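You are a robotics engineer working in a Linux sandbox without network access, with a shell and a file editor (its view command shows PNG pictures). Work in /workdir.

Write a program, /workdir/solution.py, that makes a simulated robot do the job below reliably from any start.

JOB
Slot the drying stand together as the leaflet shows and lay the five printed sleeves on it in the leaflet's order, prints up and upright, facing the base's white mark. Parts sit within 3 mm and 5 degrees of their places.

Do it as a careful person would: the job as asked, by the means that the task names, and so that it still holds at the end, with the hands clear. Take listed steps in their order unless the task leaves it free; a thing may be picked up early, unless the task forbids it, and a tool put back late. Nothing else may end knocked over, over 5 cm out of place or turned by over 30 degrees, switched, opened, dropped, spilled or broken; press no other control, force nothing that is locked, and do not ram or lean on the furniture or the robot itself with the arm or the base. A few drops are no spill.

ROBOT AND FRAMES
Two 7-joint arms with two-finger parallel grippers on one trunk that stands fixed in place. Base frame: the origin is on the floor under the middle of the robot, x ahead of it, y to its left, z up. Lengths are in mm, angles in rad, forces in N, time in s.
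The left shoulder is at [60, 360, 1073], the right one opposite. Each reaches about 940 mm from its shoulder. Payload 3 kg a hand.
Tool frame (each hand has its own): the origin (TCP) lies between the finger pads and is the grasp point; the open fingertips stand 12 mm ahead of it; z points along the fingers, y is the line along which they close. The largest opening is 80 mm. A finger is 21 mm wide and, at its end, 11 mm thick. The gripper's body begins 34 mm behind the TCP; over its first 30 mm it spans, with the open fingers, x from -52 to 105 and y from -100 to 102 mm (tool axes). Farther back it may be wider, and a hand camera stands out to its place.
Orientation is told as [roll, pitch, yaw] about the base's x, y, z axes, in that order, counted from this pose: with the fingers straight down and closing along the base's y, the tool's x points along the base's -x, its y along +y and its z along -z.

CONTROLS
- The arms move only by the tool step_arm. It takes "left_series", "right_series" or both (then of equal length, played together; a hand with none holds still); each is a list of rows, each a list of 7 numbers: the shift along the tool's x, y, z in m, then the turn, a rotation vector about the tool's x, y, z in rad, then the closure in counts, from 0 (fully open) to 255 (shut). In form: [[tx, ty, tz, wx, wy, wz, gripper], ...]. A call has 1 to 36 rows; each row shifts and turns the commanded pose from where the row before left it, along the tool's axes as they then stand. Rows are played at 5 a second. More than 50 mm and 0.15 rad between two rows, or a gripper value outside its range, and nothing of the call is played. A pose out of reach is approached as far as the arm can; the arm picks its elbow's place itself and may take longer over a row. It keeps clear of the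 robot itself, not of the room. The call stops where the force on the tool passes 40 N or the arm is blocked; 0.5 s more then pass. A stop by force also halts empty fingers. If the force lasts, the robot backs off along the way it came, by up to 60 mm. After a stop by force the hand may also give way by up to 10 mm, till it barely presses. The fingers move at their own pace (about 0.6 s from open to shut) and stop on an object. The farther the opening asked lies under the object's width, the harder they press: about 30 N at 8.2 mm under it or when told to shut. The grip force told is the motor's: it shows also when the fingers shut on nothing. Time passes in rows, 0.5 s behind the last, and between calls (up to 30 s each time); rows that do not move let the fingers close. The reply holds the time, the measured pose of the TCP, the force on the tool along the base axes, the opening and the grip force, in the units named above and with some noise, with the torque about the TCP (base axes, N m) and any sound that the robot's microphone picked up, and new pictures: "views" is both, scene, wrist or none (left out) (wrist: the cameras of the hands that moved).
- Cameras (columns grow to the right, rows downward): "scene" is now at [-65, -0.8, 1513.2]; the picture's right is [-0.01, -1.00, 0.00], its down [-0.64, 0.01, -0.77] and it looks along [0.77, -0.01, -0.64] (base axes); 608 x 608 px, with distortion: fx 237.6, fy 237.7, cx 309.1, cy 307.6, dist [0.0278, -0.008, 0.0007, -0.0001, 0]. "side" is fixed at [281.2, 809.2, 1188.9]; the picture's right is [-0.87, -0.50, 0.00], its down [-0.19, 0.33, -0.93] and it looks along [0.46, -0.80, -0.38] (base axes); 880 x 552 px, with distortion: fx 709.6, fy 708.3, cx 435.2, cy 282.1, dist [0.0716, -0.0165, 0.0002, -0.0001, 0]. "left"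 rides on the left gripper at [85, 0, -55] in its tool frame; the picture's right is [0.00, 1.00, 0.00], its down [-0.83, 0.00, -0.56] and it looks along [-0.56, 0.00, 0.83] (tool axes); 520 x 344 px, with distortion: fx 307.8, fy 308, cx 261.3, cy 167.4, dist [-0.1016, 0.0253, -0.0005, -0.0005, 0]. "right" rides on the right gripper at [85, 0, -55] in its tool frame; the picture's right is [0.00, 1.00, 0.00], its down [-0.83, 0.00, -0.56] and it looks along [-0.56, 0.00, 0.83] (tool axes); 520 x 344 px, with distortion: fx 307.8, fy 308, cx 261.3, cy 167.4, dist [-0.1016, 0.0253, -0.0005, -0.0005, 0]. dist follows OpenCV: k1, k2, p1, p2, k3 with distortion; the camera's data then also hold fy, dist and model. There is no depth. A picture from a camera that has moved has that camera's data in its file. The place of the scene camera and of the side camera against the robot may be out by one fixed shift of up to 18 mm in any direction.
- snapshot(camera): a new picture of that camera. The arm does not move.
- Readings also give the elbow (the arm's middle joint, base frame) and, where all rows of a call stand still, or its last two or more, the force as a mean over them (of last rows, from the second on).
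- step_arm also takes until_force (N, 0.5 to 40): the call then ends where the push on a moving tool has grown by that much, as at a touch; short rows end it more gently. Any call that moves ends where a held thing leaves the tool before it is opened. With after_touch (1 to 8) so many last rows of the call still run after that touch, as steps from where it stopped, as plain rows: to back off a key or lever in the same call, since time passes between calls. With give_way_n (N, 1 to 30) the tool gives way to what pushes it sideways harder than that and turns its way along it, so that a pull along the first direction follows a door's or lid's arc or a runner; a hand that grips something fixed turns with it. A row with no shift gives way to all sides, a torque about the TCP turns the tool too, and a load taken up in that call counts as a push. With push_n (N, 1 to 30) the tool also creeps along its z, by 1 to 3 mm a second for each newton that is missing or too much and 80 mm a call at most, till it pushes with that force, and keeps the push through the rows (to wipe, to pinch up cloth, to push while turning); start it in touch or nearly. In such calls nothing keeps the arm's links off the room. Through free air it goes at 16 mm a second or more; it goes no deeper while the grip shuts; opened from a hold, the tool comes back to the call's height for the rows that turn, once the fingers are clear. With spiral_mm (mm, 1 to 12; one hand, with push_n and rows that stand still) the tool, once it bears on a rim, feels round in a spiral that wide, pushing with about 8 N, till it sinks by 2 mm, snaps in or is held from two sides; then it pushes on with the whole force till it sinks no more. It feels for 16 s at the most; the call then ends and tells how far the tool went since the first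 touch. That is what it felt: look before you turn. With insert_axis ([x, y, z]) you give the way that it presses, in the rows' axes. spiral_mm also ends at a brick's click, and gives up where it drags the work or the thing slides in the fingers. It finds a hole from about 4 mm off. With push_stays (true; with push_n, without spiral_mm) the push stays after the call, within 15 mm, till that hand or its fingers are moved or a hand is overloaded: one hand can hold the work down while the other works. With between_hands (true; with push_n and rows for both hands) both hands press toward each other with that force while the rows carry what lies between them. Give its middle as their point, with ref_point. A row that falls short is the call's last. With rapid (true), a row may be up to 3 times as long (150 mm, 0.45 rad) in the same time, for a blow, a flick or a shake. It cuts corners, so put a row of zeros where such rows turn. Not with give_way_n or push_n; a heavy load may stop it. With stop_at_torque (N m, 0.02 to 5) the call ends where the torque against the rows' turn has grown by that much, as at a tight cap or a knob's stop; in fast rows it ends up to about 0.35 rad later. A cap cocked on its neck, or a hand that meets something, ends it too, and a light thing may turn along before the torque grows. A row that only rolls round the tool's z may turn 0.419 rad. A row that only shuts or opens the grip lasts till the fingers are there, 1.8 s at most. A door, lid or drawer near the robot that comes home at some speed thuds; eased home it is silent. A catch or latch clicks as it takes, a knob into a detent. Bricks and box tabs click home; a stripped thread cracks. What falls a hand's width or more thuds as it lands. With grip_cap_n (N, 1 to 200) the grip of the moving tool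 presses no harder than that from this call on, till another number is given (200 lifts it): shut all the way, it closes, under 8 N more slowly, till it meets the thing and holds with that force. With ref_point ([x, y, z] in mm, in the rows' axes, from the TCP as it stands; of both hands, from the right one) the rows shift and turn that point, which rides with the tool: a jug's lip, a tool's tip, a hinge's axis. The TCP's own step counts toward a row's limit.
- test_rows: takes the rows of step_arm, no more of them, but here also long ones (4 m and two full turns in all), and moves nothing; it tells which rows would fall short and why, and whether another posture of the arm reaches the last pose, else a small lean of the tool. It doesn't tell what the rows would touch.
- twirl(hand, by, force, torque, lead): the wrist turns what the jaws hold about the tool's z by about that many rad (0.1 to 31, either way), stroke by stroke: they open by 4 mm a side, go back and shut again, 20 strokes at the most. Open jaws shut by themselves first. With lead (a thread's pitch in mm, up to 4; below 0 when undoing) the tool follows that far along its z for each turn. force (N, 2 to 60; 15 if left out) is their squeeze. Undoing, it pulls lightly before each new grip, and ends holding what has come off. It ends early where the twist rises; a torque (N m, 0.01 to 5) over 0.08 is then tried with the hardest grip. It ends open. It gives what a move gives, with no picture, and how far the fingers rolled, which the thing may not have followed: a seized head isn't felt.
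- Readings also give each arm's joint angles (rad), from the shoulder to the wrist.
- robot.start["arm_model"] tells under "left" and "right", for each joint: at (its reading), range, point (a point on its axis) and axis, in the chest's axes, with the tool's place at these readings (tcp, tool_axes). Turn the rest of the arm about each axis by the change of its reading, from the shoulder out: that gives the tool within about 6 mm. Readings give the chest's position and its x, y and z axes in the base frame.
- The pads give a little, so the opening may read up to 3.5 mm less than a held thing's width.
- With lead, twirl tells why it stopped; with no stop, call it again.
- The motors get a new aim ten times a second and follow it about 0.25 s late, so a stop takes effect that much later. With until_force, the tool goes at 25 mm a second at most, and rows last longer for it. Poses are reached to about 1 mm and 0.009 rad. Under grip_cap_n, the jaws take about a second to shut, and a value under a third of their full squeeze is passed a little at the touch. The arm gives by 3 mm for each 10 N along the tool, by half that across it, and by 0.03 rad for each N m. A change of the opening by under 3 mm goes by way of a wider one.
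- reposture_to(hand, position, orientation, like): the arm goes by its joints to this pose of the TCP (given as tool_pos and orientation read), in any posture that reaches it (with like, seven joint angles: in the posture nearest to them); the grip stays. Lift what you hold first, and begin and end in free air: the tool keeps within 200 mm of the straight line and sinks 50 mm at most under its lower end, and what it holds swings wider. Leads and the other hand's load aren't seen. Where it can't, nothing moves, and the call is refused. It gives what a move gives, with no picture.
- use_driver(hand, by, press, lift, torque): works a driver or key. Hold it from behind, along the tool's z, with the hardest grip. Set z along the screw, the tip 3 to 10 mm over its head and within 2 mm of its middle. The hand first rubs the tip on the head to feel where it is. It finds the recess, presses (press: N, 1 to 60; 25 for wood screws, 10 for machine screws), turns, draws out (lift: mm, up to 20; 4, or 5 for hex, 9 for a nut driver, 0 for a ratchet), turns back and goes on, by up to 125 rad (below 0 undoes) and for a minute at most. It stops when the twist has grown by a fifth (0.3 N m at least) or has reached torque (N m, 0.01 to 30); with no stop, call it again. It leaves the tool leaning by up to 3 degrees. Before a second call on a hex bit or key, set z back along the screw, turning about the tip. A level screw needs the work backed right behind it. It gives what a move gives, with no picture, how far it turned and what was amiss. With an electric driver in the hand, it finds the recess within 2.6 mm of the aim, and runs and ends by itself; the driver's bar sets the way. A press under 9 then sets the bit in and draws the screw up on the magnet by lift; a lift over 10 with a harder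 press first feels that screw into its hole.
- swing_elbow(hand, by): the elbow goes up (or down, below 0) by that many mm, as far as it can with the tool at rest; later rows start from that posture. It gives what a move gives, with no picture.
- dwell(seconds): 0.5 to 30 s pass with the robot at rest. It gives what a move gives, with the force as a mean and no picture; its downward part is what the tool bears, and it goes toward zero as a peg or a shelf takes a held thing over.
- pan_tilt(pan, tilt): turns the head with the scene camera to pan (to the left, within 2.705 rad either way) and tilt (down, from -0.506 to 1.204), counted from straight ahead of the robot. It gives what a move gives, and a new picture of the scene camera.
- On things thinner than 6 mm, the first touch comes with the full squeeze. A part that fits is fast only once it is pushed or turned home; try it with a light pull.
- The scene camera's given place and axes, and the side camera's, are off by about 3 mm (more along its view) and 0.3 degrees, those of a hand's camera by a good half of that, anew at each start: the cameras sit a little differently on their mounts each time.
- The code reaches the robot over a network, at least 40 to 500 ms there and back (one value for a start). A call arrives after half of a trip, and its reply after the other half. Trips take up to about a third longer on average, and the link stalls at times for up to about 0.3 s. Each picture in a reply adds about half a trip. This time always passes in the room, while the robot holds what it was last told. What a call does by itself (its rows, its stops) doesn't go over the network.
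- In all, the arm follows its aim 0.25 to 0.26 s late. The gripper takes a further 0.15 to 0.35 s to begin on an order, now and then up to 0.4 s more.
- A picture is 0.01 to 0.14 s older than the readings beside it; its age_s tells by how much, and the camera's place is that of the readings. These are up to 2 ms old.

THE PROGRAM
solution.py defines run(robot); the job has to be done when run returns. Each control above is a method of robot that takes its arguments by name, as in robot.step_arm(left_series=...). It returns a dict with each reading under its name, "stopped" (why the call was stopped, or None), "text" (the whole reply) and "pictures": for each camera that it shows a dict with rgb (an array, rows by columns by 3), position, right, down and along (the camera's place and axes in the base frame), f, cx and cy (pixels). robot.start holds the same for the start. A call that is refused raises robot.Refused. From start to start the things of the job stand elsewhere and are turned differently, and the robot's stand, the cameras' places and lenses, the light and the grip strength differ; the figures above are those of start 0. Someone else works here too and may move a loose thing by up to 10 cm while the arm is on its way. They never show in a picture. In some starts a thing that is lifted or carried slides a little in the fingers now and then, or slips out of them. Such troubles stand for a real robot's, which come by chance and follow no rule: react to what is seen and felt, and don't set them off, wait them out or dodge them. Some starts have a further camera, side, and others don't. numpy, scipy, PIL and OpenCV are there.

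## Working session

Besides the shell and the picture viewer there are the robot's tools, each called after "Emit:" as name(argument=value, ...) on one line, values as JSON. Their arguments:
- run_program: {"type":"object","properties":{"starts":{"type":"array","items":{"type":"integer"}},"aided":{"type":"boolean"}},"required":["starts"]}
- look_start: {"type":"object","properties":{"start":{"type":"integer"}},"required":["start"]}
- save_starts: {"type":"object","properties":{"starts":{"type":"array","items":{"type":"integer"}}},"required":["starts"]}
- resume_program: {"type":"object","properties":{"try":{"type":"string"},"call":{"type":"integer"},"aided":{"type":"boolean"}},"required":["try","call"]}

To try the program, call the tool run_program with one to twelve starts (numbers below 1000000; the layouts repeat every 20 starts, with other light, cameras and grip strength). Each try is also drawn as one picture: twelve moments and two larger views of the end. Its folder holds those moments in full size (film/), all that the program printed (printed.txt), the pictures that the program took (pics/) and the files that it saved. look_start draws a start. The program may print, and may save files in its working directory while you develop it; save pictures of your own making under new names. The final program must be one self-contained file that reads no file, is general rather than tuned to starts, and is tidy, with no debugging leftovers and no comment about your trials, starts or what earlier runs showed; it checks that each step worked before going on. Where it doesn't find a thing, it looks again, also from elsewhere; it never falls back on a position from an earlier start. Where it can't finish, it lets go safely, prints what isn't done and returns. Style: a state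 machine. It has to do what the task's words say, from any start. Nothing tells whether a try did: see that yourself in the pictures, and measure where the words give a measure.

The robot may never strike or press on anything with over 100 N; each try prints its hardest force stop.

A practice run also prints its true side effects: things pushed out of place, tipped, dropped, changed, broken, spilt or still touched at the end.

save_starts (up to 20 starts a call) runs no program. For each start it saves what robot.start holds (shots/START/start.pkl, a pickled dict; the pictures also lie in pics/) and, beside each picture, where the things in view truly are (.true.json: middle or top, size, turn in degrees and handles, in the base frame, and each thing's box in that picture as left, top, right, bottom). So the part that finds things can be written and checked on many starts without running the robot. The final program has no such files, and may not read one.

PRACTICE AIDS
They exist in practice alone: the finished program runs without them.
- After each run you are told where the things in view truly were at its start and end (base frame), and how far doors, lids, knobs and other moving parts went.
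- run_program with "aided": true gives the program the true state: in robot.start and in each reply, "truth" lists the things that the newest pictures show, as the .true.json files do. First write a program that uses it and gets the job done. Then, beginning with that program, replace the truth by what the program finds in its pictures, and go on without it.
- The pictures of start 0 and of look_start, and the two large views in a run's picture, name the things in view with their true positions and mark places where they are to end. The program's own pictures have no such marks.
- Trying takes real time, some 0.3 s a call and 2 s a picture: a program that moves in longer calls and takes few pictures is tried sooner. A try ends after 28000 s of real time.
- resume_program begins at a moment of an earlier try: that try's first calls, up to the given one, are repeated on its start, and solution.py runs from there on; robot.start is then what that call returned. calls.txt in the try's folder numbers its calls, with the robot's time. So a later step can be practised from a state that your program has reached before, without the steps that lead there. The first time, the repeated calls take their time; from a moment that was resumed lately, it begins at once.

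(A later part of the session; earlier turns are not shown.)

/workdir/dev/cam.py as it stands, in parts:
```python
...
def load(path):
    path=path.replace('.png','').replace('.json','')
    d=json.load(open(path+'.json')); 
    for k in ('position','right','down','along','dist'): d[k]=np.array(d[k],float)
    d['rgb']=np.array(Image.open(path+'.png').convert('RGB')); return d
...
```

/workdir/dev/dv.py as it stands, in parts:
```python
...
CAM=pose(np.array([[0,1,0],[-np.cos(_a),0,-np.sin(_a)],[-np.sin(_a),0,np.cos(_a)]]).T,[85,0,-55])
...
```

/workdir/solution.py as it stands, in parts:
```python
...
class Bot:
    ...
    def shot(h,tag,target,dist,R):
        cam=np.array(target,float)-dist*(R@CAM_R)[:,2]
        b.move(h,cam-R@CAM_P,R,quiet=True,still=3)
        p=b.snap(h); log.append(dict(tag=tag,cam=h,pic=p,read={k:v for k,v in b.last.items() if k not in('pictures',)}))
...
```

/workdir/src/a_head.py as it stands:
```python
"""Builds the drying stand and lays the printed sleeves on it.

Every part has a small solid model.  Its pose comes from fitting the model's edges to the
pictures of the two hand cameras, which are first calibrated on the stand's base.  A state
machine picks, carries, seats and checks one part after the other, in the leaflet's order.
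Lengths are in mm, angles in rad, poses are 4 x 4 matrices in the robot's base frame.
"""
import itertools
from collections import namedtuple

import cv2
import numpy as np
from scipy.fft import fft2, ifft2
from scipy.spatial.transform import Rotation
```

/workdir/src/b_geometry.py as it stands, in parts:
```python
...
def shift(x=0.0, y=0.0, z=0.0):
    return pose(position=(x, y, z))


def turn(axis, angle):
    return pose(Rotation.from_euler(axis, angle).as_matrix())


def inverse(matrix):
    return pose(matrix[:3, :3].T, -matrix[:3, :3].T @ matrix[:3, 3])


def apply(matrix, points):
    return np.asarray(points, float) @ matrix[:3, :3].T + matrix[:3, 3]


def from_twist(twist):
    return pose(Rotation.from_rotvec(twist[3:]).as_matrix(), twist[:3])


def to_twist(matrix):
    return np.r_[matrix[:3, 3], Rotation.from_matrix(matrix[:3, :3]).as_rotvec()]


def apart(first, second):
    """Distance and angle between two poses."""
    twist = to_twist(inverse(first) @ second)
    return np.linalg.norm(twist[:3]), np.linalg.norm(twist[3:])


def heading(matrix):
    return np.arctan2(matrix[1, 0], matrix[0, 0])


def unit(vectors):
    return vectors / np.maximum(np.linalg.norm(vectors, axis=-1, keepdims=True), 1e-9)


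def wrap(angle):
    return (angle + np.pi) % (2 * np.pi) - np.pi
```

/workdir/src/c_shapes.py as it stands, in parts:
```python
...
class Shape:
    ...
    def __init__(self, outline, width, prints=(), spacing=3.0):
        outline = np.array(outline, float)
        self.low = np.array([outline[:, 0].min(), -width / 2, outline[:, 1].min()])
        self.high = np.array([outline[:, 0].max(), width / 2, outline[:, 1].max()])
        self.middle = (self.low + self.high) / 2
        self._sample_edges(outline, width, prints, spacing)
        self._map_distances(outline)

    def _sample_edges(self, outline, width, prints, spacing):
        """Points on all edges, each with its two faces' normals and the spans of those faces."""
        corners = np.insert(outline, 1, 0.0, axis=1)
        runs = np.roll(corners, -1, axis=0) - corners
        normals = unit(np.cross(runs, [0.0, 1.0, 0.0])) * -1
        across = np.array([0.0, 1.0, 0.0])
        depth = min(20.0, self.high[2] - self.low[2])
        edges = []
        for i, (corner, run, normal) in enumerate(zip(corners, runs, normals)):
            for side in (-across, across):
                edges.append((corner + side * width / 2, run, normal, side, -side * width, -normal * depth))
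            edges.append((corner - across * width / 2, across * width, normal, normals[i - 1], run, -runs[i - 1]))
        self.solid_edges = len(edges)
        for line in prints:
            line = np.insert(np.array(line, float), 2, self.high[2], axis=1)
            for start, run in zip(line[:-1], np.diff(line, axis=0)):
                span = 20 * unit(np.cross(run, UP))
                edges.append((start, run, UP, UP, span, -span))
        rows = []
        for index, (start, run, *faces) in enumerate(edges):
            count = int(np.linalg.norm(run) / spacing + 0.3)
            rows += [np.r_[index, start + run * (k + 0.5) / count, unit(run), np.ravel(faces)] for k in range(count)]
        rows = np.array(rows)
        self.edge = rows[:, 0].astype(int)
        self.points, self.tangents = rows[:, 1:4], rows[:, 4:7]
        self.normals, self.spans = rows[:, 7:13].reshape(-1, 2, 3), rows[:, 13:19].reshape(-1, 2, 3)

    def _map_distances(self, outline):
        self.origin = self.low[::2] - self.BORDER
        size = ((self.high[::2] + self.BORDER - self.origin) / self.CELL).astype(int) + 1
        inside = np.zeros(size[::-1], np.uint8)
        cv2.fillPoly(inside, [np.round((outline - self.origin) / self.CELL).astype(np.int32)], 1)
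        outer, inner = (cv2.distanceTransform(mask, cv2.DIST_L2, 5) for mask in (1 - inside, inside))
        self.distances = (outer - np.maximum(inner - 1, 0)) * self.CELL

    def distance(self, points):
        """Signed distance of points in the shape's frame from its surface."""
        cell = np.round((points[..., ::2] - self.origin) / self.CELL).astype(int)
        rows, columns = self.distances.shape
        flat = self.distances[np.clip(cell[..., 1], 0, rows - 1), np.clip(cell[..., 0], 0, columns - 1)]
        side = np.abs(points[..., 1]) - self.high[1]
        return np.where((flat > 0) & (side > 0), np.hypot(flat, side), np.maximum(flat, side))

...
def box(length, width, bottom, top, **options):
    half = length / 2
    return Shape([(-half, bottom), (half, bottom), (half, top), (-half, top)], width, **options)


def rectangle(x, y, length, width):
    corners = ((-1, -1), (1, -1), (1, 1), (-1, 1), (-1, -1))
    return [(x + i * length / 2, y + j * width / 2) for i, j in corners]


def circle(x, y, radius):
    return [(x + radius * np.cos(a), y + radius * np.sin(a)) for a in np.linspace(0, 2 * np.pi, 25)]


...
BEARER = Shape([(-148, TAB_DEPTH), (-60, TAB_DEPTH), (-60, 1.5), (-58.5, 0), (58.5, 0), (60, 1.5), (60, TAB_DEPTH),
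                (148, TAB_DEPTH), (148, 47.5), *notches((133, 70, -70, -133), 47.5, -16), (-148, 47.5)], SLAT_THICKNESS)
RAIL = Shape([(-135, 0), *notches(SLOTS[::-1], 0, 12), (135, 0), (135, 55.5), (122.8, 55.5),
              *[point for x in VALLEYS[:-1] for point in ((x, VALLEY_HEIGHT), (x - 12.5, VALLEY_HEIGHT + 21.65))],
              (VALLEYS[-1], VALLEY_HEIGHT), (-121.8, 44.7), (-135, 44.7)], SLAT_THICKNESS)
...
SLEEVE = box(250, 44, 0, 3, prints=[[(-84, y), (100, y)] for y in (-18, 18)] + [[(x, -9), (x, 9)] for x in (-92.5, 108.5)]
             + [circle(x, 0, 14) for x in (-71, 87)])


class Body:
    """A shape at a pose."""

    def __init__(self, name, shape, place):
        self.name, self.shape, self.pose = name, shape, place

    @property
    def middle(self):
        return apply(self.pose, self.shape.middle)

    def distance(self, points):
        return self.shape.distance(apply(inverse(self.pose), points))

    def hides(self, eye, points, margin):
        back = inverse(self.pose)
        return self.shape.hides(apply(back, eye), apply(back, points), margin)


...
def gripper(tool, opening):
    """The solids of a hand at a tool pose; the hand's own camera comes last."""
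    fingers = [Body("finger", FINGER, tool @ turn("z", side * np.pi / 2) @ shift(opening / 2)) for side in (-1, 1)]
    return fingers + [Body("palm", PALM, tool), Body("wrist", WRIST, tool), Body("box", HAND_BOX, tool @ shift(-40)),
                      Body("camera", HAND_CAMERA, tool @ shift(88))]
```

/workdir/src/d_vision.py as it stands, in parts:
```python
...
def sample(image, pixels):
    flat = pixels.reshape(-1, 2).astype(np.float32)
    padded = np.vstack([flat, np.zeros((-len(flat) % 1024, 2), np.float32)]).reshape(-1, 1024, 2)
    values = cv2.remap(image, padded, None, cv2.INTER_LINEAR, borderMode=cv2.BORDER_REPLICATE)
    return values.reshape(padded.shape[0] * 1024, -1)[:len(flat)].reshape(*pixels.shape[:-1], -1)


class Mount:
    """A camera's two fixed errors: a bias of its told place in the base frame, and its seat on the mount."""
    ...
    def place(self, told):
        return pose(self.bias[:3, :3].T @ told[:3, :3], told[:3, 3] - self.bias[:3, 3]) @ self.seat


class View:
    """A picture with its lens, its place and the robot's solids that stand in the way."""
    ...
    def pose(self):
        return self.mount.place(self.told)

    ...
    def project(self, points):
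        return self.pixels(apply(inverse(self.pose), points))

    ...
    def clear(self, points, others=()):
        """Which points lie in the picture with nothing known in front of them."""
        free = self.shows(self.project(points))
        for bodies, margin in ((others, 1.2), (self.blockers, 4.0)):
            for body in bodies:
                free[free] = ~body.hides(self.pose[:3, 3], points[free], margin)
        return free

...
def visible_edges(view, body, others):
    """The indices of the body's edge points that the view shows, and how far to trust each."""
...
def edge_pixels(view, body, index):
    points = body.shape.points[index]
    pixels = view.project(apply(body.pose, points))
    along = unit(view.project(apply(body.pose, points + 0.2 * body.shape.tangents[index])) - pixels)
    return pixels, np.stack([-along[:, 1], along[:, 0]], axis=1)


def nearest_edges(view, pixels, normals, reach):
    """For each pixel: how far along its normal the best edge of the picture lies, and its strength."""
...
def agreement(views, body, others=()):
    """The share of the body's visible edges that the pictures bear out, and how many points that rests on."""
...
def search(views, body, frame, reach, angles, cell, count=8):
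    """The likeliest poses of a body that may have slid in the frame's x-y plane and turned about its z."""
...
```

View /workdir/dev/m.png

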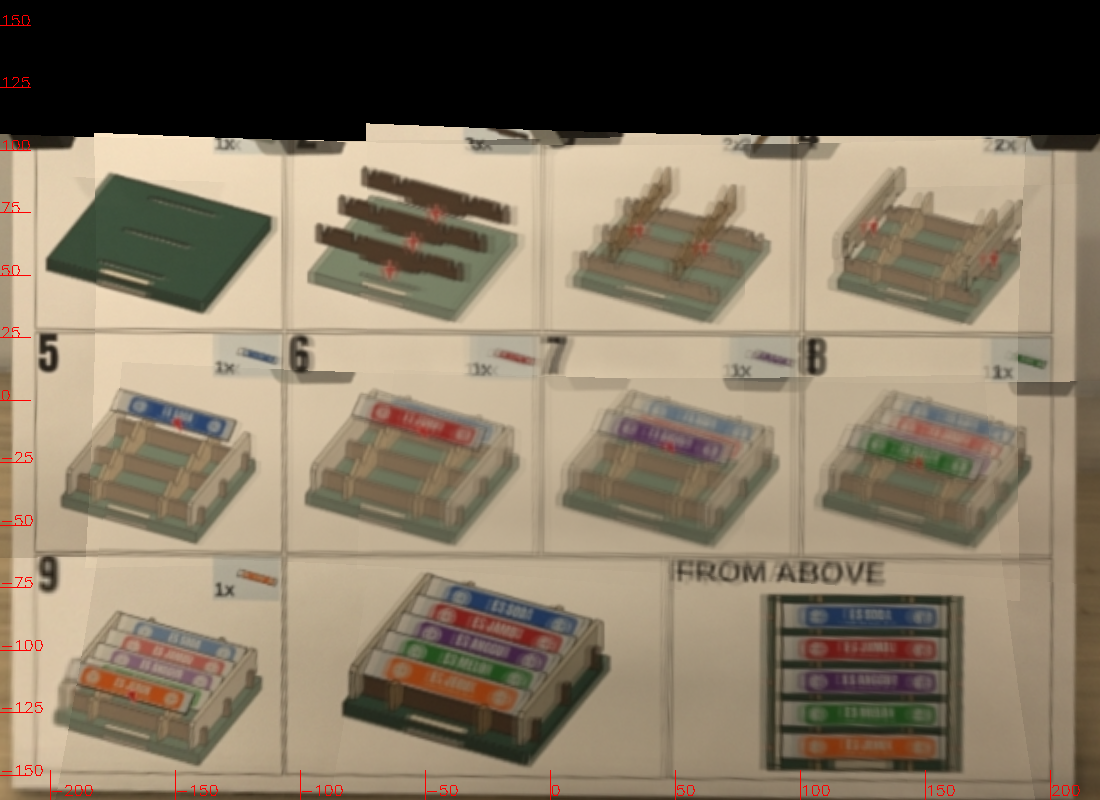

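```bash
cd /workdir; python3 - <<'E'
s=open('src/c_shapes.py').read()
s=s.replace('''             + [circle(x, 0, 14) for x in (-71, 87)])
''','''             + [circle(x, 0, 14) for x in (-71, 87)])
PANEL = (125.0, -101.0, 78.0, 68.0)
LEAFLET = box(420, 297, -3, 0, prints=[rectangle(*PANEL)], spacing=8)
LEAFLET_LEAN = np.radians(62)
''')
s=s.replace('''    def distance(self, points):
        return self.shape.distance(apply(inverse(self.pose), points))
''','''    @property
    def points(self):
        return apply(self.pose, self.shape.points)

    def at(self, place):
        return Body(self.name, self.shape, place)

    def distance(self, points):
        return self.shape.distance(apply(inverse(self.pose), points))
''')
s=s.replace("        self.solid_edges = len(edges)\n","")
s=s.rstrip('\n')+'''


def gap(bodies, others):
    """The least distance between two groups of bodies."""
    pairs = [(a, b) for a in bodies for b in others
             if a.distance(b.middle) < b.shape.radius + 30 and b.distance(a.middle) < a.shape.radius + 30]
    return min([30.0] + [min(a.distance(b.points).min(), b.distance(a.points).min()) for a, b in pairs])


'''
s=s.replace("        self.middle = (self.low + self.high) / 2\n","        self.middle, self.radius = (self.low + self.high) / 2, np.linalg.norm(self.high - self.low) / 2\n")
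s=s.replace('''        flat = self.distances[np.clip(cell[..., 1], 0, rows - 1), np.clip(cell[..., 0], 0, columns - 1)]
''','''        mapped = np.clip(cell, 0, (columns - 1, rows - 1))
        flat = self.distances[mapped[..., 1], mapped[..., 0]] + self.CELL * np.abs(cell - mapped).max(axis=-1)
''')
s=s.replace('''    def _map_distances(self, outline):''','''    def top(self, x):
        """Height of the outline above a place along it."""
        column = self.distances[:, int(round((x - self.origin[0]) / self.CELL))]
        return self.origin[1] + self.CELL * np.flatnonzero(column <= 0).max()

    def _map_distances(self, outline):''')
open('src/c_shapes.py','w').write(s)
E
cat > src/e_hand.py <<'E'
# ---------------------------------------------------------------------------- arms

FINGERS_DOWN = turn("y", np.pi)
CAMERA = shift(85, 0, -55) @ turn("y", -0.598) @ turn("z", np.pi / 2)
UPPER_ARM, FOREARM, WRIST_OFFSET, HAND_LENGTH = 326.6, 392.7, 88.0, 207.0
STRETCH = 708.0
HAND_BALLS = np.array([(0, -32, -12, 28), (0, 32, -12, 28), (0, -68, -69, 48), (0, 0, -69, 48), (0, 68, -69, 48),
                       (88, 0, -65, 32), (60, 0, -100, 32), (-40, 0, -57, 28),
                       (0, 0, -135, 55), (0, 0, -200, 58), (0, 0, -265, 55)], float)


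class Setback(Exception):
    """A step has not worked."""


def raised(place, by):
    return shift(z=by) @ place


def vantage(target, azimuth, elevation, distance):
    """The tool pose whose camera looks at a point from that way and that far."""
    camera = shift(*target) @ turn("z", azimuth) @ turn("y", np.pi / 2 + elevation) @ turn("z", np.pi / 2)
    return camera @ shift(z=-distance) @ inverse(CAMERA)


def ball_gap(first, second):
    spans = np.linalg.norm(first[:, None, :3] - second[None, :, :3], axis=2)
    return (spans - first[:, None, 3] - second[None, :, 3]).min()


class Hand:
    """One arm with its gripper and camera.  Both hands share one dict of the newest readings."""

    def __init__(self, robot, name, readings):
        self.robot, self.name, self.readings = robot, name, readings
        self.side = 1 if name == "left" else -1
        self.shoulder = np.array(readings["chest position"]) + [60, 360 * self.side, 0]
        self.mount, self.aim, self.width = Mount(), self.tool, self.opening
        self.home = shift(400, 480 * self.side, 1050) @ FINGERS_DOWN
        self.load = self.hold = None

    @property
    def tool(self):
        lean = Rotation.from_euler("xyz", self.readings[self.name + "_orientation"]).as_matrix()
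        return pose(lean, self.readings[self.name + "_tool_pos"]) @ FINGERS_DOWN

    @property
    def opening(self):
        return self.readings[self.name + "_opening"]

    @property
    def force(self):
        return np.array(self.readings[self.name + "_force"])

    @property
    def holding(self):
        return self.load is not None and abs(self.opening + 1 - 2 * self.load.shape.high[1]) < 3.5

    def bearing(self, point):
        return np.arctan2(point[1] - self.shoulder[1], point[0] - self.shoulder[0])

    def wrist(self, tool):
        flange = apply(tool, [0, 0, -HAND_LENGTH])
        back = self.shoulder - flange
        return flange + WRIST_OFFSET * unit(back - (back @ tool[:3, 2]) * tool[:3, 2])

    def attitude(self, tool):
        """The tool's heading, counted the way that the last joint can turn, and its lean."""
        rotation = Rotation.from_matrix((tool @ FINGERS_DOWN)[:3, :3])
        spin = 2 * np.arctan2(*rotation.as_quat()[2:])
        middle = self.bearing(self.wrist(tool)) - self.side * np.pi / 4
        return middle + wrap(spin - middle), (Rotation.from_euler("z", -spin) * rotation).as_rotvec()

    def slack(self, tool):
        """How far within its reach the arm is at a pose, in mm."""
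        wrist = self.wrist(tool)
        span = np.linalg.norm(wrist - self.shoulder)
        spin = self.attitude(tool)[0] - self.bearing(wrist) + self.side * np.pi / 4
        return min(STRETCH - span, span - 240, wrist[0] - 150, 200 * (2.7 - abs(spin)))

    def balls(self, tool):
        """Balls that wrap the hand and the forearm at a pose."""
        wrist = self.wrist(tool)
        span = min(np.linalg.norm(wrist - self.shoulder), UPPER_ARM + FOREARM - 1)
        way = unit(wrist - self.shoulder)
        along = (span ** 2 + UPPER_ARM ** 2 - FOREARM ** 2) / (2 * span)
        elbow = self.shoulder + along * way + np.sqrt(max(UPPER_ARM ** 2 - along ** 2, 0)) * unit(UP - way[2] * way)
        forearm = [np.r_[wrist + share * (elbow - wrist), 72] for share in (0, 0.25, 0.5, 0.75)]
        return np.vstack([np.c_[apply(tool, HAND_BALLS[:, :3]), HAND_BALLS[:, 3]], forearm])

    def path(self, stations, stride=40.0, swing=0.12):
        """Poses that lead from the last order through the stations."""
        poses = [self.aim]
        for goal in stations:
            start = poses[-1]
            first, last = (np.r_[tool[:3, 3], np.hstack(self.attitude(tool))] for tool in (start, goal))
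            change = last - first
            count = max(np.linalg.norm(change[:3]) / stride, (abs(change[3]) + np.linalg.norm(change[4:])) / swing, 1)
            for point in np.linspace(first, last, int(np.ceil(count)) + 1)[1:]:
                poses.append(shift(*point[:3]) @ turn("z", point[3]) @ from_twist(np.r_[0, 0, 0, point[4:]])
                             @ FINGERS_DOWN)
        return poses

    def rows(self, poses):
        closure = int(np.clip(round((80 - self.width) * 255 / 80), 0, 255))
        steps = [to_twist(inverse(a) @ b) / [1000, 1000, 1000, 1, 1, 1] for a, b in zip(poses, poses[1:])]
        return [[*map(float, step), closure] for step in steps]

    def can_follow(self, stations):
        rows = self.rows(self.path(stations, 300.0, 0.8))
        return "every row is in reach" in self.robot.test_rows(**{self.name + "_series": rows[:36]})["text"]

    def play(self, poses, **options):
        """Runs through the poses and tells why the arm stopped short, if it did."""
        rows = self.rows(poses)
        for first in range(0, len(rows), 36):
            reply = self.robot.step_arm(**{self.name + "_series": rows[first:first + 36]}, views="none", **options)
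            self.readings.update(reply)
            if reply["stopped"]:
                break
        distance, angle = apart(poses[-1], self.tool)
        astray = reply["stopped"] or distance > 2.5 or angle > 0.02
        self.aim = self.tool if astray else poses[-1]
        debug.played(self, poses, options, reply)  # dbg
        if self.load is not None:
            self.load.pose = self.tool @ self.hold
        return reply["stopped"]

    def move(self, *stations, stride=40.0):
        poses = self.path(stations, stride)
        stopped = self.play(poses + poses[-1:])
        if self.load is not None and not self.holding:
            raise Setback(f"the {self.load.name} has left the fingers")
        if stopped or apart(self.tool, stations[-1])[0] > 12:
            raise Setback(f"the {self.name} arm has not arrived: {stopped}")

    def settle(self, goal, within=0.45):
        """Goes to a pose and corrects what the readings show to be left over."""
        self.move(goal)
        for _ in range(4):
            distance, angle = apart(self.tool, goal)
            if distance < 1.5 * within and angle < within / 100:
                break
            self.aim = self.aim @ from_twist(0.7 * to_twist(inverse(self.aim) @ self.tool))
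            self.move(goal)

    def feel(self, goal, force, stride=3.0):
        """Creeps toward a pose till it is there or meets something; tells whether it met something."""
        return bool(self.play(self.path([goal], stride, 0.03), until_force=force))

    def jaws(self, width):
        self.width = width
        self.play([self.aim] * 4)

    def grasp(self, body, squeeze):
        self.jaws(max(2 * body.shape.high[1] - squeeze, 0))
        self.load, self.hold = body, inverse(self.tool) @ body.pose

    def release(self, width):
        self.load = None
        self.jaws(width)

    def look(self, other):
        picture = self.robot.snapshot(camera=self.name)["pictures"][self.name]
        debug.shot(self.name)  # dbg
        return View(picture, self.mount, gripper(self.tool, self.opening)[:2] + gripper(other.tool, other.opening))


E
cat > /tmp/t.py <<'E'
exec(open('/workdir/dev/dv.py').read())
print(CAMERA-CAM); print(FINGERS_DOWN)
print(vantage([500,0,767],0,np.radians(55.7),300))
print(RAIL.top(20),RAIL.top(17),BEARER.top(0),SLEEVE.top(0))
S=pickle.load(open('shots/3/start.pkl','rb')); h=Hand(None,'left',S); print(h.wrist(h.tool),h.attitude(h.tool),h.slack(h.tool),h.balls(h.tool)[-4:],S['left_elbow'])
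E
python3 /tmp/t.py
```

```text
[[ 0. -0.  0.  0.]
 [ 0.  0.  0.  0.]
 [ 0.  0.  0.  0.]
 [ 0.  0.  0.  0.]]
[[-1.  0.  0.  0.]
 [ 0.  1.  0.  0.]
 [-0.  0. -1.  0.]
 [ 0.  0.  0.  1.]]
[[ -1.     -0.      0.001 415.978]
 [ -0.      1.     -0.      0.   ]
 [ -0.001   0.     -1.    959.885]
 [  0.      0.      0.      1.   ]]
54.0 52.0 47.5 3.0
[ 506.24   144.835 1217.5  ] (np.float64(4.440892098500626e-16), array([ 0., -0.,  0.])) 191.90915379649118 [[ 506.24   144.835 1217.5     72.   ]
 [ 424.839  184.103 1255.843   72.   ]
 [ 343.438  223.37  1294.186   72.   ]
 [ 262.036  262.638 1332.53    72.   ]] [183.3, 304.2, 1372.1]
```

```bash
cd /workdir; cat > src/f_bench.py <<'E'
# ---------------------------------------------------------------------------- finding things

SLATS = {"bearer": BEARER, "rail": RAIL, "guard": GUARD}
HUES = {"red": 357, "orange": 28, "green": 128, "blue": 215, "purple": 282}
BENCH_MIDDLE = shift(600, 0, 767)
RACK_LEVEL, BOARD_LEVEL, TRAVEL_LEVEL = -19.2, -9.0, 160.0
SLIDING = np.array([10, 10, 0.3, 0, 0, 0.1])
RESTING = np.array([5, 5, 2, 0.05, 0.02, 0.05])
ALL_ROUND = np.radians(np.arange(-180, 180, 1.5))
CALIBRATION_LOOKS = ((0.55, 73, 330), (0.55, 42, 260), (-0.25, 56, 210), (-1.0, 78, 300), (-1.0, 45, 280), (1.25, 70, 230))
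SEARCH_LOOKS = ((0.0, 62, 320), (-0.9, 62, 330), (0.9, 62, 330), (0.0, 45, 330), (-0.5, 45, 360), (0.5, 45, 360))


def ink_names(colours):
    """For colours relative to white: the number of the nearest ink in HUES, and how strong the colour is."""
    hue, saturation, _ = np.moveaxis(cv2.cvtColor(colours.reshape(-1, 1, 3).astype(np.float32), cv2.COLOR_RGB2HSV), 2, 0)
    miss = np.abs(wrap(np.radians(hue - list(HUES.values()))))
    return miss.argmin(axis=1).reshape(colours.shape[:-1]), saturation.reshape(colours.shape[:-1])


def colours_on(views, body, points, others=()):
    points = apply(body.pose, points)
    seen = [sample(view.rgb, view.project(points))[view.clear(points, others)] for view in views]
    return np.vstack(seen) + 1


def ink_of(views, body, others=()):
    """The colour of a sleeve's print, or None if there is none to be seen."""
    rim = colours_on(views, body, [(x, y, 3) for x in (-116, -105, -98, 114, 119) for y in (-14, 0, 14)], others)
    field = colours_on(views, body, [(x, y, 3) for x in range(-85, 101, 5) for y in (-15, 15)], others)
    if len(rim) < 3 or len(field) < 10:
        return None
    inks, strength = ink_names(field / np.median(rim, axis=0))
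    votes = np.bincount(inks[strength > 0.25], minlength=len(HUES))
    return list(HUES)[votes.argmax()] if votes.max() > 0.5 * len(field) else None


def order_on(view, leaflet):
    """The sleeves from back to front as the leaflet's view from above shows them, or None."""
    across, down = np.meshgrid(np.arange(-75, 76), np.arange(70, -56, -1))
    page = sample(view.rgb, view.project(apply(leaflet.pose, np.dstack([across + PANEL[0], down + PANEL[1], 0 * down]))))
    inks, strength = ink_names((page + 1) / np.percentile(page + 1, 85, axis=(0, 1)))
    bars = np.array([cv2.blur(np.float32((inks == k) & (strength > 0.3) & (page.max(axis=2) > 0.3 * page.max())), (45, 5))
                     for k in range(len(HUES))])
    stack = np.array([bars[:, 13 * row:len(page) - 13 * (4 - row)] for row in range(5)])
    weakest = stack.max(axis=1).min(axis=0)
    row, column = np.unravel_index(weakest.argmax(), weakest.shape)
    order = [list(HUES)[k] for k in stack[:, :, row, column].argmax(axis=1)]
    debug.page(page, weakest.max(), order)  # dbg
    return order if weakest.max() > 0.35 and len(set(order)) == len(HUES) else None


def locate(views, body, frame, reach, angles, cell, play, others=(), count=4):
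    """The best of a search's finds, fitted, and how well the pictures bear it out."""
    finds = [body.at(place) for _, place in search(views, body, frame, reach, angles, cell, count)]
    shares = []
    for find in finds:
        fit(views, {find: play}, others)
        share, points = agreement(views, find, others)
        shares.append(share * points / (points + 10))
    debug.say("locate", body.name, [(debug.ps(f.pose), round(s, 2)) for f, s in zip(finds, shares)])  # dbg
    return (finds[np.argmax(shares)], max(shares)) if finds else (body, 0.0)


class Bench:
    """The two hands and what is known about the things in front of them."""

    def __init__(self, robot):
        self.robot, readings = robot, dict(robot.start)
        self.hands = [Hand(robot, name, readings) for name in ("left", "right")]
        self.base, self.leaflet = Body("base", BASE, BENCH_MIDDLE), None
        self.loose, self.fixed = [], []
        self.overview, self.head = None, Mount()

    @property
    def things(self):
        return [self.base] + self.fixed + self.loose + [self.leaflet] * (self.leaflet is not None)

    def besides(self, body):
        return [thing for thing in self.things if thing is not body]

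    def other(self, hand):
        return self.hands[1 - self.hands.index(hand)]

    def nearer(self, point):
        return min(self.hands, key=lambda hand: np.linalg.norm(hand.shoulder - point))

    def level(self, point, above_base):
        return shift(point[0], point[1], self.base.pose[2, 3] + above_base)

    def route(self, hand, goal):
        floor = self.base.pose[2, 3] + TRAVEL_LEVEL
        return [raised(tool, floor - tool[2, 3]) for tool in (hand.aim, goal) if tool[2, 3] < floor - 1] + [goal]

    def crowded(self, hand, stations):
        """Whether the other arm stands in the way."""
        other = self.other(hand)
        balls = other.balls(other.tool)
        return min(ball_gap(hand.balls(tool), balls) for tool in hand.path(stations, 40.0, 0.25)) < 20

    def roomy(self, hand, tool):
        """Whether a pose is in reach and keeps the hand off the leaflet."""
        balls = hand.balls(tool)
        return hand.slack(tool) > 0 and (self.leaflet is None or np.all(self.leaflet.distance(balls[:, :3]) > balls[:, 3] + 15))

    def park(self, hand):
        hand.move(*self.route(hand, hand.home))

    def travel(self, hand, goal, then=()):
        """Goes over everything to a pose, with the other arm clear of the way there and of the poses to follow."""
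        stations = self.route(hand, goal)
        if self.crowded(hand, stations + list(then)):
            self.park(self.other(hand))
        hand.move(*stations)

    def look(self, hand):
        return hand.look(self.other(hand))

    def tour(self, hand, target, looks):
        """Yields a view of a point from each of these ways that the hand can take up."""
        for azimuth, elevation, distance in looks:
            tool = vantage(target, hand.bearing(target) + hand.side * azimuth, np.radians(elevation), distance)
            if self.roomy(hand, tool):
                self.travel(hand, tool)
                yield self.look(hand)

    def look_from_head(self, pan, tilt):
        for hand in self.hands:
            self.park(hand)
        self.overview = View(self.robot.pan_tilt(pan=pan, tilt=tilt)["pictures"]["scene"], self.head)

    def spot_base(self):
        start = self.base.at(BENCH_MIDDLE)
        base, share = locate([self.overview], start, BENCH_MIDDLE, 500, ALL_ROUND, 4, SLIDING, count=2)
        if share > 0.6:
            self.base = base
        return share > 0.6

    def spot_leaflet(self):
        frame = self.level(self.base.pose[:3, 3] + [300, 0, 0], -BASE_HEIGHT)
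        start = frame @ turn("z", -np.pi / 2) @ turn("x", LEAFLET_LEAN) @ shift(y=LEAFLET.high[1])
        leaflet, share = locate([self.overview], Body("leaflet", LEAFLET, start), frame, 300, np.radians(np.arange(-40, 41, 2)),
                                4, [20, 2, 20, 0.005, 0.05, 0.03], count=10)
        if share > 0.6:
            self.leaflet = leaflet
        debug.show("survey", [self.overview], [self.base, leaflet])  # dbg
        return share > 0.6

    def calibrate(self, hand):
        """Finds the errors of a hand's camera, and with them the base's exact pose, from views of the base."""
        views, shifts, turns = [], [], []
        for view in self.tour(hand, self.base.pose[:3, 3], CALIBRATION_LOOKS):
            nominal = hand.tool @ CAMERA
            views.append(view)
            shifts.append(view.told[:3, 3] - nominal[:3, 3])
            turns.append(Rotation.from_matrix(view.told[:3, :3] @ nominal[:3, :3].T).as_rotvec())
        if len(views) < 3:
            return False
        hand.mount.bias = from_twist(np.r_[np.mean(shifts, axis=0), np.mean(turns, axis=0)])
        self.follow_base(views[-2:])
        fit(views, {self.base: [10, 10, 10, 0, 0, 0.1]}, mounts=[hand.mount], reaches=(8, 6, 4, 3, 2, 2, 2))
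        debug.say("calibrated", hand.name, len(views), debug.ps(self.base.pose), to_twist(hand.mount.seat), [round(agreement([view], self.base)[0], 2) for view in views])  # dbg
        return min(agreement([view], self.base)[0] for view in views) > 0.6

    def follow_base(self, views):
        """Brings the base's pose up to date, and that of the parts on it; tells whether the views show it."""
        others = self.besides(self.base)
        base = self.base.at(self.base.pose)
        fit(views, {base: [1, 1, 0, 0, 0, 0.008]}, others, reaches=(3, 2, 2))
        share, points = agreement(views, base, others)
        debug.say("base", debug.ps(base.pose), round(share, 2), round(points))  # dbg
        if share < 0.65:
            base, share = locate(views, self.base, self.base.pose, 130, np.radians(np.arange(-45, 45, 1.0)), 2, SLIDING)
        if share > 0.5:
            for body in self.fixed + [self.base]:
                body.pose = base.pose @ inverse(self.base.pose) @ body.pose
        return share > 0.5

    def read_leaflet(self):
        panel = apply(self.leaflet.pose, [*PANEL[:2], 0])
        for hand in (self.nearer(panel), self.other(self.nearer(panel))):
            facing = hand.side * wrap(heading(self.leaflet.pose) + np.pi / 2 - hand.bearing(panel))
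            for view in self.tour(hand, panel, [(facing, 35, 270), (facing, 30, 350), (0, 40, 300), (0, 30, 430)]):
                order = order_on(view, self.leaflet)
                if order:
                    return order
        return None

    def resting(self, name, point):
        """A part as it would wait at a point: a slat upright in its rack, a sleeve flat on its board."""
        if name in SLATS:
            return Body(name, SLATS[name], self.level(point, RACK_LEVEL))
        return Body(name, SLEEVE, self.level(point, BOARD_LEVEL))

    def hints(self, name):
        """Places where the head's picture shows something like that part, the likeliest first."""
        part = self.resting("guard" if name in SLATS else name, self.base.pose[:3, 3])
        finds = [part.at(place) for _, place in search([self.overview], part, part.pose, 620, ALL_ROUND, 3, 24)]
        if name in HUES:
            finds = [find for find in finds if ink_of([self.overview], find) == name]
        spots = []
        for find in finds:
            if self.base.distance(find.middle - [0, 0, 40]) > 5 and all(np.linalg.norm(find.middle - s) > 150 for s in spots):
                spots.append(find.middle)
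        debug.say("hints", name, np.round(spots))  # dbg
        return spots[:3]

    def inspect(self, name, spot):
        """Looks at a place from three sides and notes the parts of that family which wait there."""
        hand = self.nearer(spot)
        views = list(itertools.islice(self.tour(hand, spot, SEARCH_LOOKS), 3))
        finds = []
        for kind in (SLATS if name in SLATS else [name]) if views else ():
            part = self.resting(kind, spot)
            angles = np.radians(np.arange(0, 180 if kind in ("bearer", "guard") else 360, 1.0))
            finds += [(score, part.at(place)) for score, place in search(views, part, part.pose, 230, angles, 2, 12)]
        taken = []
        for score, find in sorted(finds, key=lambda entry: -entry[0]):
            if score > 0.3 and gap([find], taken + self.fixed + [self.base]) > 3:
                taken.append(find)
        for find in taken:
            fit(views, {find: RESTING}, taken + self.fixed)
            find.name = ink_of(views, find) if name in HUES else find.name
        debug.say("inspect", [(f.name, debug.ps(f.pose), np.round(agreement(views, f, taken + self.fixed), 2)) for f in taken])  # dbg
        debug.show("inspect", views, taken)  # dbg
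        taken = [find for find in taken if find.name and agreement(views, find, taken + self.fixed)[0] > 0.55]
        self.loose = [part for part in self.loose if gap([part], taken) > 1 and part.name not in
                      [find.name for find in taken if find.name in HUES]] + taken


E
cat > src/g_plan.py <<'E'
# ---------------------------------------------------------------------------- planning

Place = namedtuple("Place", "name poses depth")
Plan = namedtuple("Plan", "hand grip goal")
HALF_TURN = turn("z", np.pi)
LAYING_TILT = np.radians(8)
HOVER = 30.0


def slat_places(base):
    """The slats' places in the base's frame, step by step; within a step the far and left ones come first."""
    steps = (("bearer", [shift(0, y, -TAB_DEPTH) for y in SLOTS], TAB_DEPTH),
             ("rail", [shift(x, 0, 8) @ turn("z", np.pi / 2) for x in (-70, 70)], 28.0),
             ("guard", [shift(x, 0, 8) @ turn("z", np.pi / 2) for x in (-133, 133)], 28.0))
    return [Place(name, [spot] if name == "rail" else [spot, spot @ HALF_TURN], depth)
            for name, spots, depth in steps for spot in sorted(spots, key=lambda spot: -(base @ spot)[:2, 3].sum())]


def sleeve_places(order):
    return [Place(name, [shift(0, valley, 8 + VALLEY_HEIGHT) @ turn("x", SLOPE) @ shift(y=SLEEVE.high[1])], 22.0)
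            for name, valley in zip(order, VALLEYS)]


def let_go_pose(goal, shape):
    """Where a part is let go.  A sleeve is held a little flatter than its slope, which keeps the palm off the stand."""
    if shape is not SLEEVE:
        return goal
    edge = shift(y=SLEEVE.high[1])
    return goal @ shift(y=0.7) @ edge @ turn("x", -LAYING_TILT) @ inverse(edge)


def open_width(shape):
    return 2 * shape.high[1] + (9.0 if shape is SLEEVE else 6.0)


def grips(shape):
    """Tool poses in a part's frame, the safest first."""
    if shape is SLEEVE:
        spots = [(x, depth, 2 * (depth + 6)) for x in range(-45, 46, 15) for depth in (-1.5, -4)]
        spots = [(x, depth, -cost) for x, depth, cost in spots]
    else:
        alongs = VALLEYS[:-1] - 17 if shape is RAIL else range(-45, 46, 15)
        spots = [(x, depth, -2 * depth) for x in alongs for depth in (10, 7, 4)]
    found = []
    for (x, depth, cost), tilt, flip in itertools.product(spots, (0, -7, 7, -14, 14, -21, 21), (0, np.pi)):
        top = max(shape.top(x + side) for side in (-8, -4, 0, 4, 8))
        grip = shift(x, 0, top - depth) @ turn("y", np.radians(tilt)) @ turn("z", flip) @ FINGERS_DOWN
        found.append((cost + 0.4 * abs(x) + abs(tilt), grip))
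    return found


def plan_move(bench, part, place):
    """The hand, the grip and the way round with which a part is best taken to its place."""
    options = []
    for hand, (cost, grip), goal in itertools.product(bench.hands, grips(part.shape), place.poses):
        ends = part.pose @ grip, bench.base.pose @ let_go_pose(goal, part.shape) @ grip
        slack = min(hand.slack(raised(tool, by)) for tool in ends for by in (0, 130))
        if slack > 0:
            headings = [hand.attitude(tool)[0] for tool in ends]
            cost += 0.3 * max(30 - slack, 0) + abs(headings[1] + hand.side * np.pi / 4) + abs(headings[0])
            options.append((cost + 25 * (hand is not bench.nearer(part.middle)), Plan(hand, grip, goal), ends))
    width, others = open_width(part.shape), bench.besides(part)
    for _, plan, ends in sorted(options, key=lambda option: option[0]):
        hand = plan.hand
        if (gap(gripper(ends[0], width)[2:], [part]) > 2 and all(gap(gripper(tool, width), others) > 1.2 for tool in ends)
                and all(bench.roomy(hand, tool) for tool in ends)
                and hand.can_follow([raised(tool, by) for tool in ends for by in (130, 0, 130)])):
            debug.say("plan", part.name, hand.name, "grip", plan.grip[:3, 3].round(1), plan.grip[:3, 2].round(2), "slack", [round(hand.slack(t)) for t in ends], "gaps", [round(gap(gripper(t, width), others), 1) for t in ends])  # dbg
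            return plan
    return None


def plan_watch(bench, hand, part, tools):
    """Poses from which the other hand sees a part well while this one works at the given poses, the best first."""
    watcher, options = bench.other(hand), []
    busy = np.vstack([hand.balls(tool) for tool in tools])
    for azimuth, elevation, distance in itertools.product(np.radians(range(-180, 180, 15)), (32, 42, 55), (260, 310, 380)):
        tool = vantage(part.middle, azimuth, np.radians(elevation), distance)
        if bench.roomy(watcher, tool) and ball_gap(watcher.balls(tool), busy) > 35:
            squareness = abs((tool @ CAMERA)[:3, 2] @ part.pose[:3, 1])
            options.append((distance / 300 - min(squareness, 0.6) + apart(tool, watcher.aim)[0] / 1000, tool))
    return [tool for _, tool in sorted(options, key=lambda option: option[0])]


E
cat > src/h_job.py <<'E'
# ---------------------------------------------------------------------------- the job

State = Enum("State", "SURVEY CALIBRATE READ CHOOSE FIND PICK CARRY ALIGN SEAT CHECK REVIEW RECOVER LEAVE DONE")
HEAD_LOOKS = ((0.0, 0.75), (0.3, 0.8), (-0.3, 0.8), (0.0, 0.55), (0.0, 1.0))
ATTEMPTS = 6


class Job:
    """Each state is a method that does its step, checks it and returns the next state."""

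    def __init__(self, robot):
        self.bench = Bench(robot)
        self.places, self.filled = [], []
        self.place = self.part = self.plan = None
        self.setbacks = 0

    def run(self):
        state = State.SURVEY
        while state is not State.DONE:
            debug.state(self, state)  # dbg
            try:
                state = getattr(self, state.name.lower())()
            except Setback as setback:
                print(f"{state.name.lower()}: {setback}")
                debug.say("SETBACK", setback)  # dbg
                self.setbacks += 1
                state = State.DONE if state is State.LEAVE else State.RECOVER if self.setbacks < ATTEMPTS else State.LEAVE

    @property
    def goal(self):
        """Where the part is to be let go."""
        return self.bench.base.pose @ let_go_pose(self.plan.goal, self.part.shape)

    def tool_over_goal(self, height):
        return raised(self.goal, height) @ inverse(self.plan.hand.hold)

    def survey(self):
        for pan, tilt in HEAD_LOOKS:
            self.bench.look_from_head(pan, tilt)
            if self.bench.spot_base() and self.bench.spot_leaflet():
                return State.CALIBRATE
        raise Setback("the base and the leaflet are not to be seen")

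    def calibrate(self):
        for hand in self.bench.hands:
            if not self.bench.calibrate(hand):
                raise Setback(f"the {hand.name} camera's views of the base do not agree")
        return State.READ

    def read(self):
        order = self.bench.read_leaflet()
        if not order:
            raise Setback("the leaflet cannot be read")
        self.places = slat_places(self.bench.base.pose) + sleeve_places(order)
        return State.CHOOSE

    def choose(self):
        self.setbacks = 0
        if len(self.filled) == len(self.places):
            return State.REVIEW
        self.place, self.part = self.places[len(self.filled)], None
        return State.FIND

    def find(self):
        bench, name = self.bench, self.place.name
        if not any(part.name == name for part in bench.loose):
            for spot in bench.hints(name):
                bench.inspect(name, spot)
                if any(part.name == name for part in bench.loose):
                    break
            else:
                raise Setback(f"no {name} is to be seen")
        for part in sorted((part for part in bench.loose if part.name == name),
                           key=lambda part: np.linalg.norm(part.middle - bench.base.middle)):
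            self.part, self.plan = part, plan_move(bench, part, self.place)
            if self.plan:
                return State.PICK
        raise Setback(f"the {name} cannot be taken to its place")

    def pick(self):
        bench, part, (hand, grip, _) = self.bench, self.part, self.plan
        hand.width = open_width(part.shape)
        bench.travel(hand, raised(part.pose @ grip, 60), then=[part.pose @ grip])
        view = bench.look(hand)
        fit([view], {part: [1, 1, 0.3, 0.01, 0.003, 0.01]}, bench.things, reaches=(4, 3, 2))
        share = agreement([view], part, bench.things)[0]
        debug.say("pick", part.name, debug.ps(part.pose), round(share, 2))  # dbg
        debug.show("pick", [view], [part], bench.things)  # dbg
        if share < 0.5:
            bench.loose.remove(part)
            raise Setback(f"the {part.name} is not where it was")
        hand.settle(raised(part.pose @ grip, 26), within=0.6)
        if hand.feel(part.pose @ grip, 6):
            raise Setback(f"the fingers have met something beside the {part.name}")
        hand.grasp(part, 5.0 if part.shape is SLEEVE else 9.0)
        if not hand.holding:
            raise Setback(f"the fingers have missed the {part.name}")
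        hand.move(raised(hand.aim, 25), stride=8)
        return State.CARRY

    def carry(self):
        bench, hand = self.bench, self.plan.hand
        tools = [self.tool_over_goal(height) for height in (self.place.depth + HOVER, 0, 110)]
        bench.travel(hand, tools[0], then=tools[1:])
        watcher = bench.other(hand)
        watcher.width = 80
        for tool in plan_watch(bench, hand, self.part.at(raised(self.goal, 20)), tools):
            stations = bench.route(watcher, tool)
            if not bench.crowded(watcher, stations) and watcher.can_follow(stations):
                watcher.move(*stations)
                return State.ALIGN
        raise Setback("the other hand finds no place to watch from")

    def align(self):
        bench, part, hand = self.bench, self.part, self.plan.hand
        views = [bench.look(bench.other(hand)), bench.look(hand)]
        pads = hand.tool @ turn("x", np.pi / 2)
        play = [3, 0.3, 3, 0.05 if part.shape is SLEEVE else 0.01, 0.05, 0.003]
        found, share = locate(views[:1], part, pads, 30, np.radians(np.arange(-20, 20.1, 0.5)), 1, play, bench.besides(part), 2)
        fit(views, {found: play}, bench.besides(part), reaches=(3, 2, 2))
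        debug.say("held", part.name, "moved", debug.tw(inverse(part.pose) @ found.pose), round(share, 2), agreement(views, found, bench.besides(part)))  # dbg
        debug.truth("held", found)  # dbg
        debug.show("align", views, [found, bench.base], bench.besides(part))  # dbg
        if share < 0.5:
            raise Setback(f"the {part.name} is not to be made out in the fingers")
        part.pose, hand.hold = found.pose, inverse(hand.tool) @ found.pose
        if not bench.follow_base(views):
            raise Setback("the base is not to be made out")
        return State.SEAT

    def seat(self):
        part, hand, depth = self.part, self.plan.hand, self.place.depth
        hand.move(self.tool_over_goal(depth + HOVER))
        hand.feel(self.tool_over_goal(depth + 4), 5, stride=5)
        hand.settle(self.tool_over_goal(depth + 3))
        debug.say("over", debug.tw(inverse(self.goal) @ part.pose))  # dbg
        hand.feel(self.tool_over_goal(0.3 if part.shape is SLEEVE else -2.5), 4 if part.shape is SLEEVE else 8)
        debug.say("down", debug.tw(inverse(self.goal) @ part.pose))  # dbg
        if part.pose[2, 3] - self.goal[2, 3] > 3 and part.shape is not SLEEVE:
            hand.play([hand.aim] * 4, push_n=10, spiral_mm=3, insert_axis=list(-hand.aim[2, :3]))
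            debug.say("spiral", debug.tw(inverse(self.goal) @ part.pose))  # dbg
        if part.pose[2, 3] - self.goal[2, 3] > 3:
            raise Setback(f"the {part.name} does not go in")
        hand.release(open_width(part.shape))
        hand.move(hand.aim @ shift(z=-25), stride=10)
        return State.CHECK

    def check(self):
        bench, part, hand = self.bench, self.part, self.plan.hand
        hand.width = 80
        hand.move(raised(hand.aim, 85))
        views = [bench.look(bench.other(hand)), bench.look(hand)]
        part.pose = bench.base.pose @ self.plan.goal
        bench.follow_base(views)
        fit(views, {part: [3, 3, 3, 0.05, 0.03, 0.03]}, bench.things, reaches=(5, 4, 3, 2, 2))
        distance, angle = apart(bench.base.pose @ self.plan.goal, part.pose)
        share = agreement(views, part, bench.things)[0]
        debug.say("check", part.name, debug.tw(inverse(bench.base.pose @ self.plan.goal) @ part.pose), round(share, 2))  # dbg
        debug.show("check", views, [part, bench.base], bench.things)  # dbg
        if share < 0.5 or distance > 2.5 or angle > 0.05:
            raise Setback(f"the {part.name} does not sit in its place")
        bench.loose.remove(part)
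        bench.fixed.append(part)
        self.filled.append(part)
        return State.CHOOSE

    def review(self):
        return State.LEAVE

    def recover(self):
        for hand in self.bench.hands:
            if hand.holding:
                hand.move(raised(hand.aim, 30), stride=10)
                return State.CARRY
            hand.release(max(hand.width, hand.opening + 6))
            hand.move(raised(hand.aim, 50), stride=10)
        return State.FIND if self.places else State.SURVEY

    def leave(self):
        for hand in self.bench.hands:
            self.bench.park(hand)
        missing = [place.name for place in self.places[len(self.filled):]]
        print("not done: " + (", ".join(missing) or "everything") if missing or not self.places else "all done")
        return State.DONE


def run(robot):
    debug.begin(robot)  # dbg
    Job(robot).run()
E
sed -i 's/^from collections import namedtuple/from collections import namedtuple\nfrom enum import Enum/' src/a_head.py
cat > src/z_debug.py <<'E'


class Debug:
    def __init__(s): s.f = None; s.n = 0; s.last = {}; s.job = None; s.calls = 0
    def begin(s, robot):
        import time
        s.f = open('log.txt', 'w', buffering=1); s.robot = robot; s.t0 = time.time(); s.last = robot.start
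        np.set_printoptions(suppress=True, linewidth=250, precision=3, legacy='1.25')
        for name in ('step_arm', 'snapshot', 'test_rows', 'pan_tilt', 'dwell'):
            def wrapped(f=getattr(robot, name), name=name, **k):
                r = f(**k); s.calls += 1
                if 'truth' in r and r['truth']: s.true = r['truth']
                if name == 'step_arm': s.last = r
                if name == 'test_rows' and 'every row' not in r['text']: s.say('test_rows', r['text'][:200])
                return r
            setattr(robot, name, wrapped)
    true = []
    def say(s, *a):
        if s.f: print('  ', *a, file=s.f)
        else: print('  ', *a)
    def ps(s, P): return f"({P[0,3]:.1f},{P[1,3]:.1f},{P[2,3]:.1f}|{np.degrees(heading(P)):.1f},{np.degrees(np.arccos(min(1,P[2,2]))):.1f})"
    def tw(s, P): t = to_twist(P); return f"[{t[0]:.2f} {t[1]:.2f} {t[2]:.2f}|{np.degrees(t[3]):.2f} {np.degrees(t[4]):.2f} {np.degrees(t[5]):.2f}]"
    def state(s, job, state):
        import time
        s.job = job
        print(f"{state.name} {job.place.name if job.place else ''} call={s.calls} t={s.last['t']} wall={time.time()-s.t0:.0f}", file=s.f)
    def played(s, hand, poses, options, reply):
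        T = hand.tool; e = T[:3, 3] - poses[-1][:3, 3]; r = np.degrees(Rotation.from_matrix(T[:3, :3] @ poses[-1][:3, :3].T).as_rotvec())
        s.say(f"  #{s.calls} {hand.name} n={len(poses)-1} to {poses[-1][:3,3].round(1)} err {e.round(1)} {r.round(2)} F{hand.force} open {hand.opening} g{reply[hand.name+'_gripper_force']}", options or '', reply['stopped'] or '', reply['text'][:330].split('\n')[0] if 'push_n' in options else '')
    def shot(s, name): pass
    def truth(s, tag, body):
        c = body.middle
        near = sorted(s.true, key=lambda t: np.linalg.norm(np.array(t['centre']) - c))[:1]
        for t in near: s.say('truth', tag, t['name'], t['centre'], t['yaw'], t.get('tilt'), 'mine', c.round(1), s.ps(body.pose))
    def save(s, tag, im):
        s.n += 1
        cv2.imwrite(f'd{s.calls:04d}_{tag}.jpg', im[..., ::-1], [cv2.IMWRITE_JPEG_QUALITY, 88])
    def page(s, page, score, order):
        s.say('page', score, order); s.save('page', cv2.resize(page.clip(0, 255).astype(np.uint8), None, fx=3, fy=3))
    def show(s, tag, views, bodies, others=()):
        ims = []; scale = 1.5
        for view in views:
            im = cv2.resize((255 * (view.rgb / 255) ** 0.8).astype(np.uint8), None, fx=scale, fy=scale, interpolation=cv2.INTER_CUBIC)
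            for b in bodies:
                idx, tr = visible_edges(view, b, [o for o in list(bodies) + list(others) if o.shape is not b.shape or apart(o.pose, b.pose)[0] > 8])
                if not len(idx): continue
                px, n = edge_pixels(view, b, idx); off, st = nearest_edges(view, px, n, 2)
                for p, o, q, t in zip(px, off, st, tr):
                    c = (0, 255, 0) if abs(o) < 0.9 and q > view.faint else (255, 0, 0) if q > view.faint else (0, 80, 255)
                    cv2.circle(im, tuple(int(v) for v in np.round(((p + .5) * scale - .5) * 8)), 9 if t > .5 else 4, c, -1, cv2.LINE_AA, 3)
            ims.append(im[::-1, ::-1] if view.size[0] == 520 else im)
        if ims:
            if len(ims) > 2: ims += [ims[0] * 0] * (len(ims) % 2); s.save(tag, np.vstack([np.hstack(ims[i:i + 2]) for i in range(0, len(ims), 2)]))
            else: s.save(tag, np.hstack(ims))


debug = Debug()
E
cat > dev/build.py <<'E'
import glob,sys
final=len(sys.argv)>1 and sys.argv[1]=='final'
s=''.join(open(f).read() for f in sorted(glob.glob('/workdir/src/[a-%s]_*.py'%('y' if final else 'z'))))
if final: s=''.join(l for l in s.splitlines(True) if not l.rstrip().endswith('# dbg'))
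compile(s,'solution.py','exec'); open('/workdir/solution.py','w').write(s); print(len(s.splitlines()),'lines')
E
sed -i "s/\[a-y\]_/[a-z]_/" dev/dv.py; python3 dev/build.py; python3 -m pyflakes solution.py 2>&1 | head
```

```text
1194 lines
python3.13: No module named pyflakes
```

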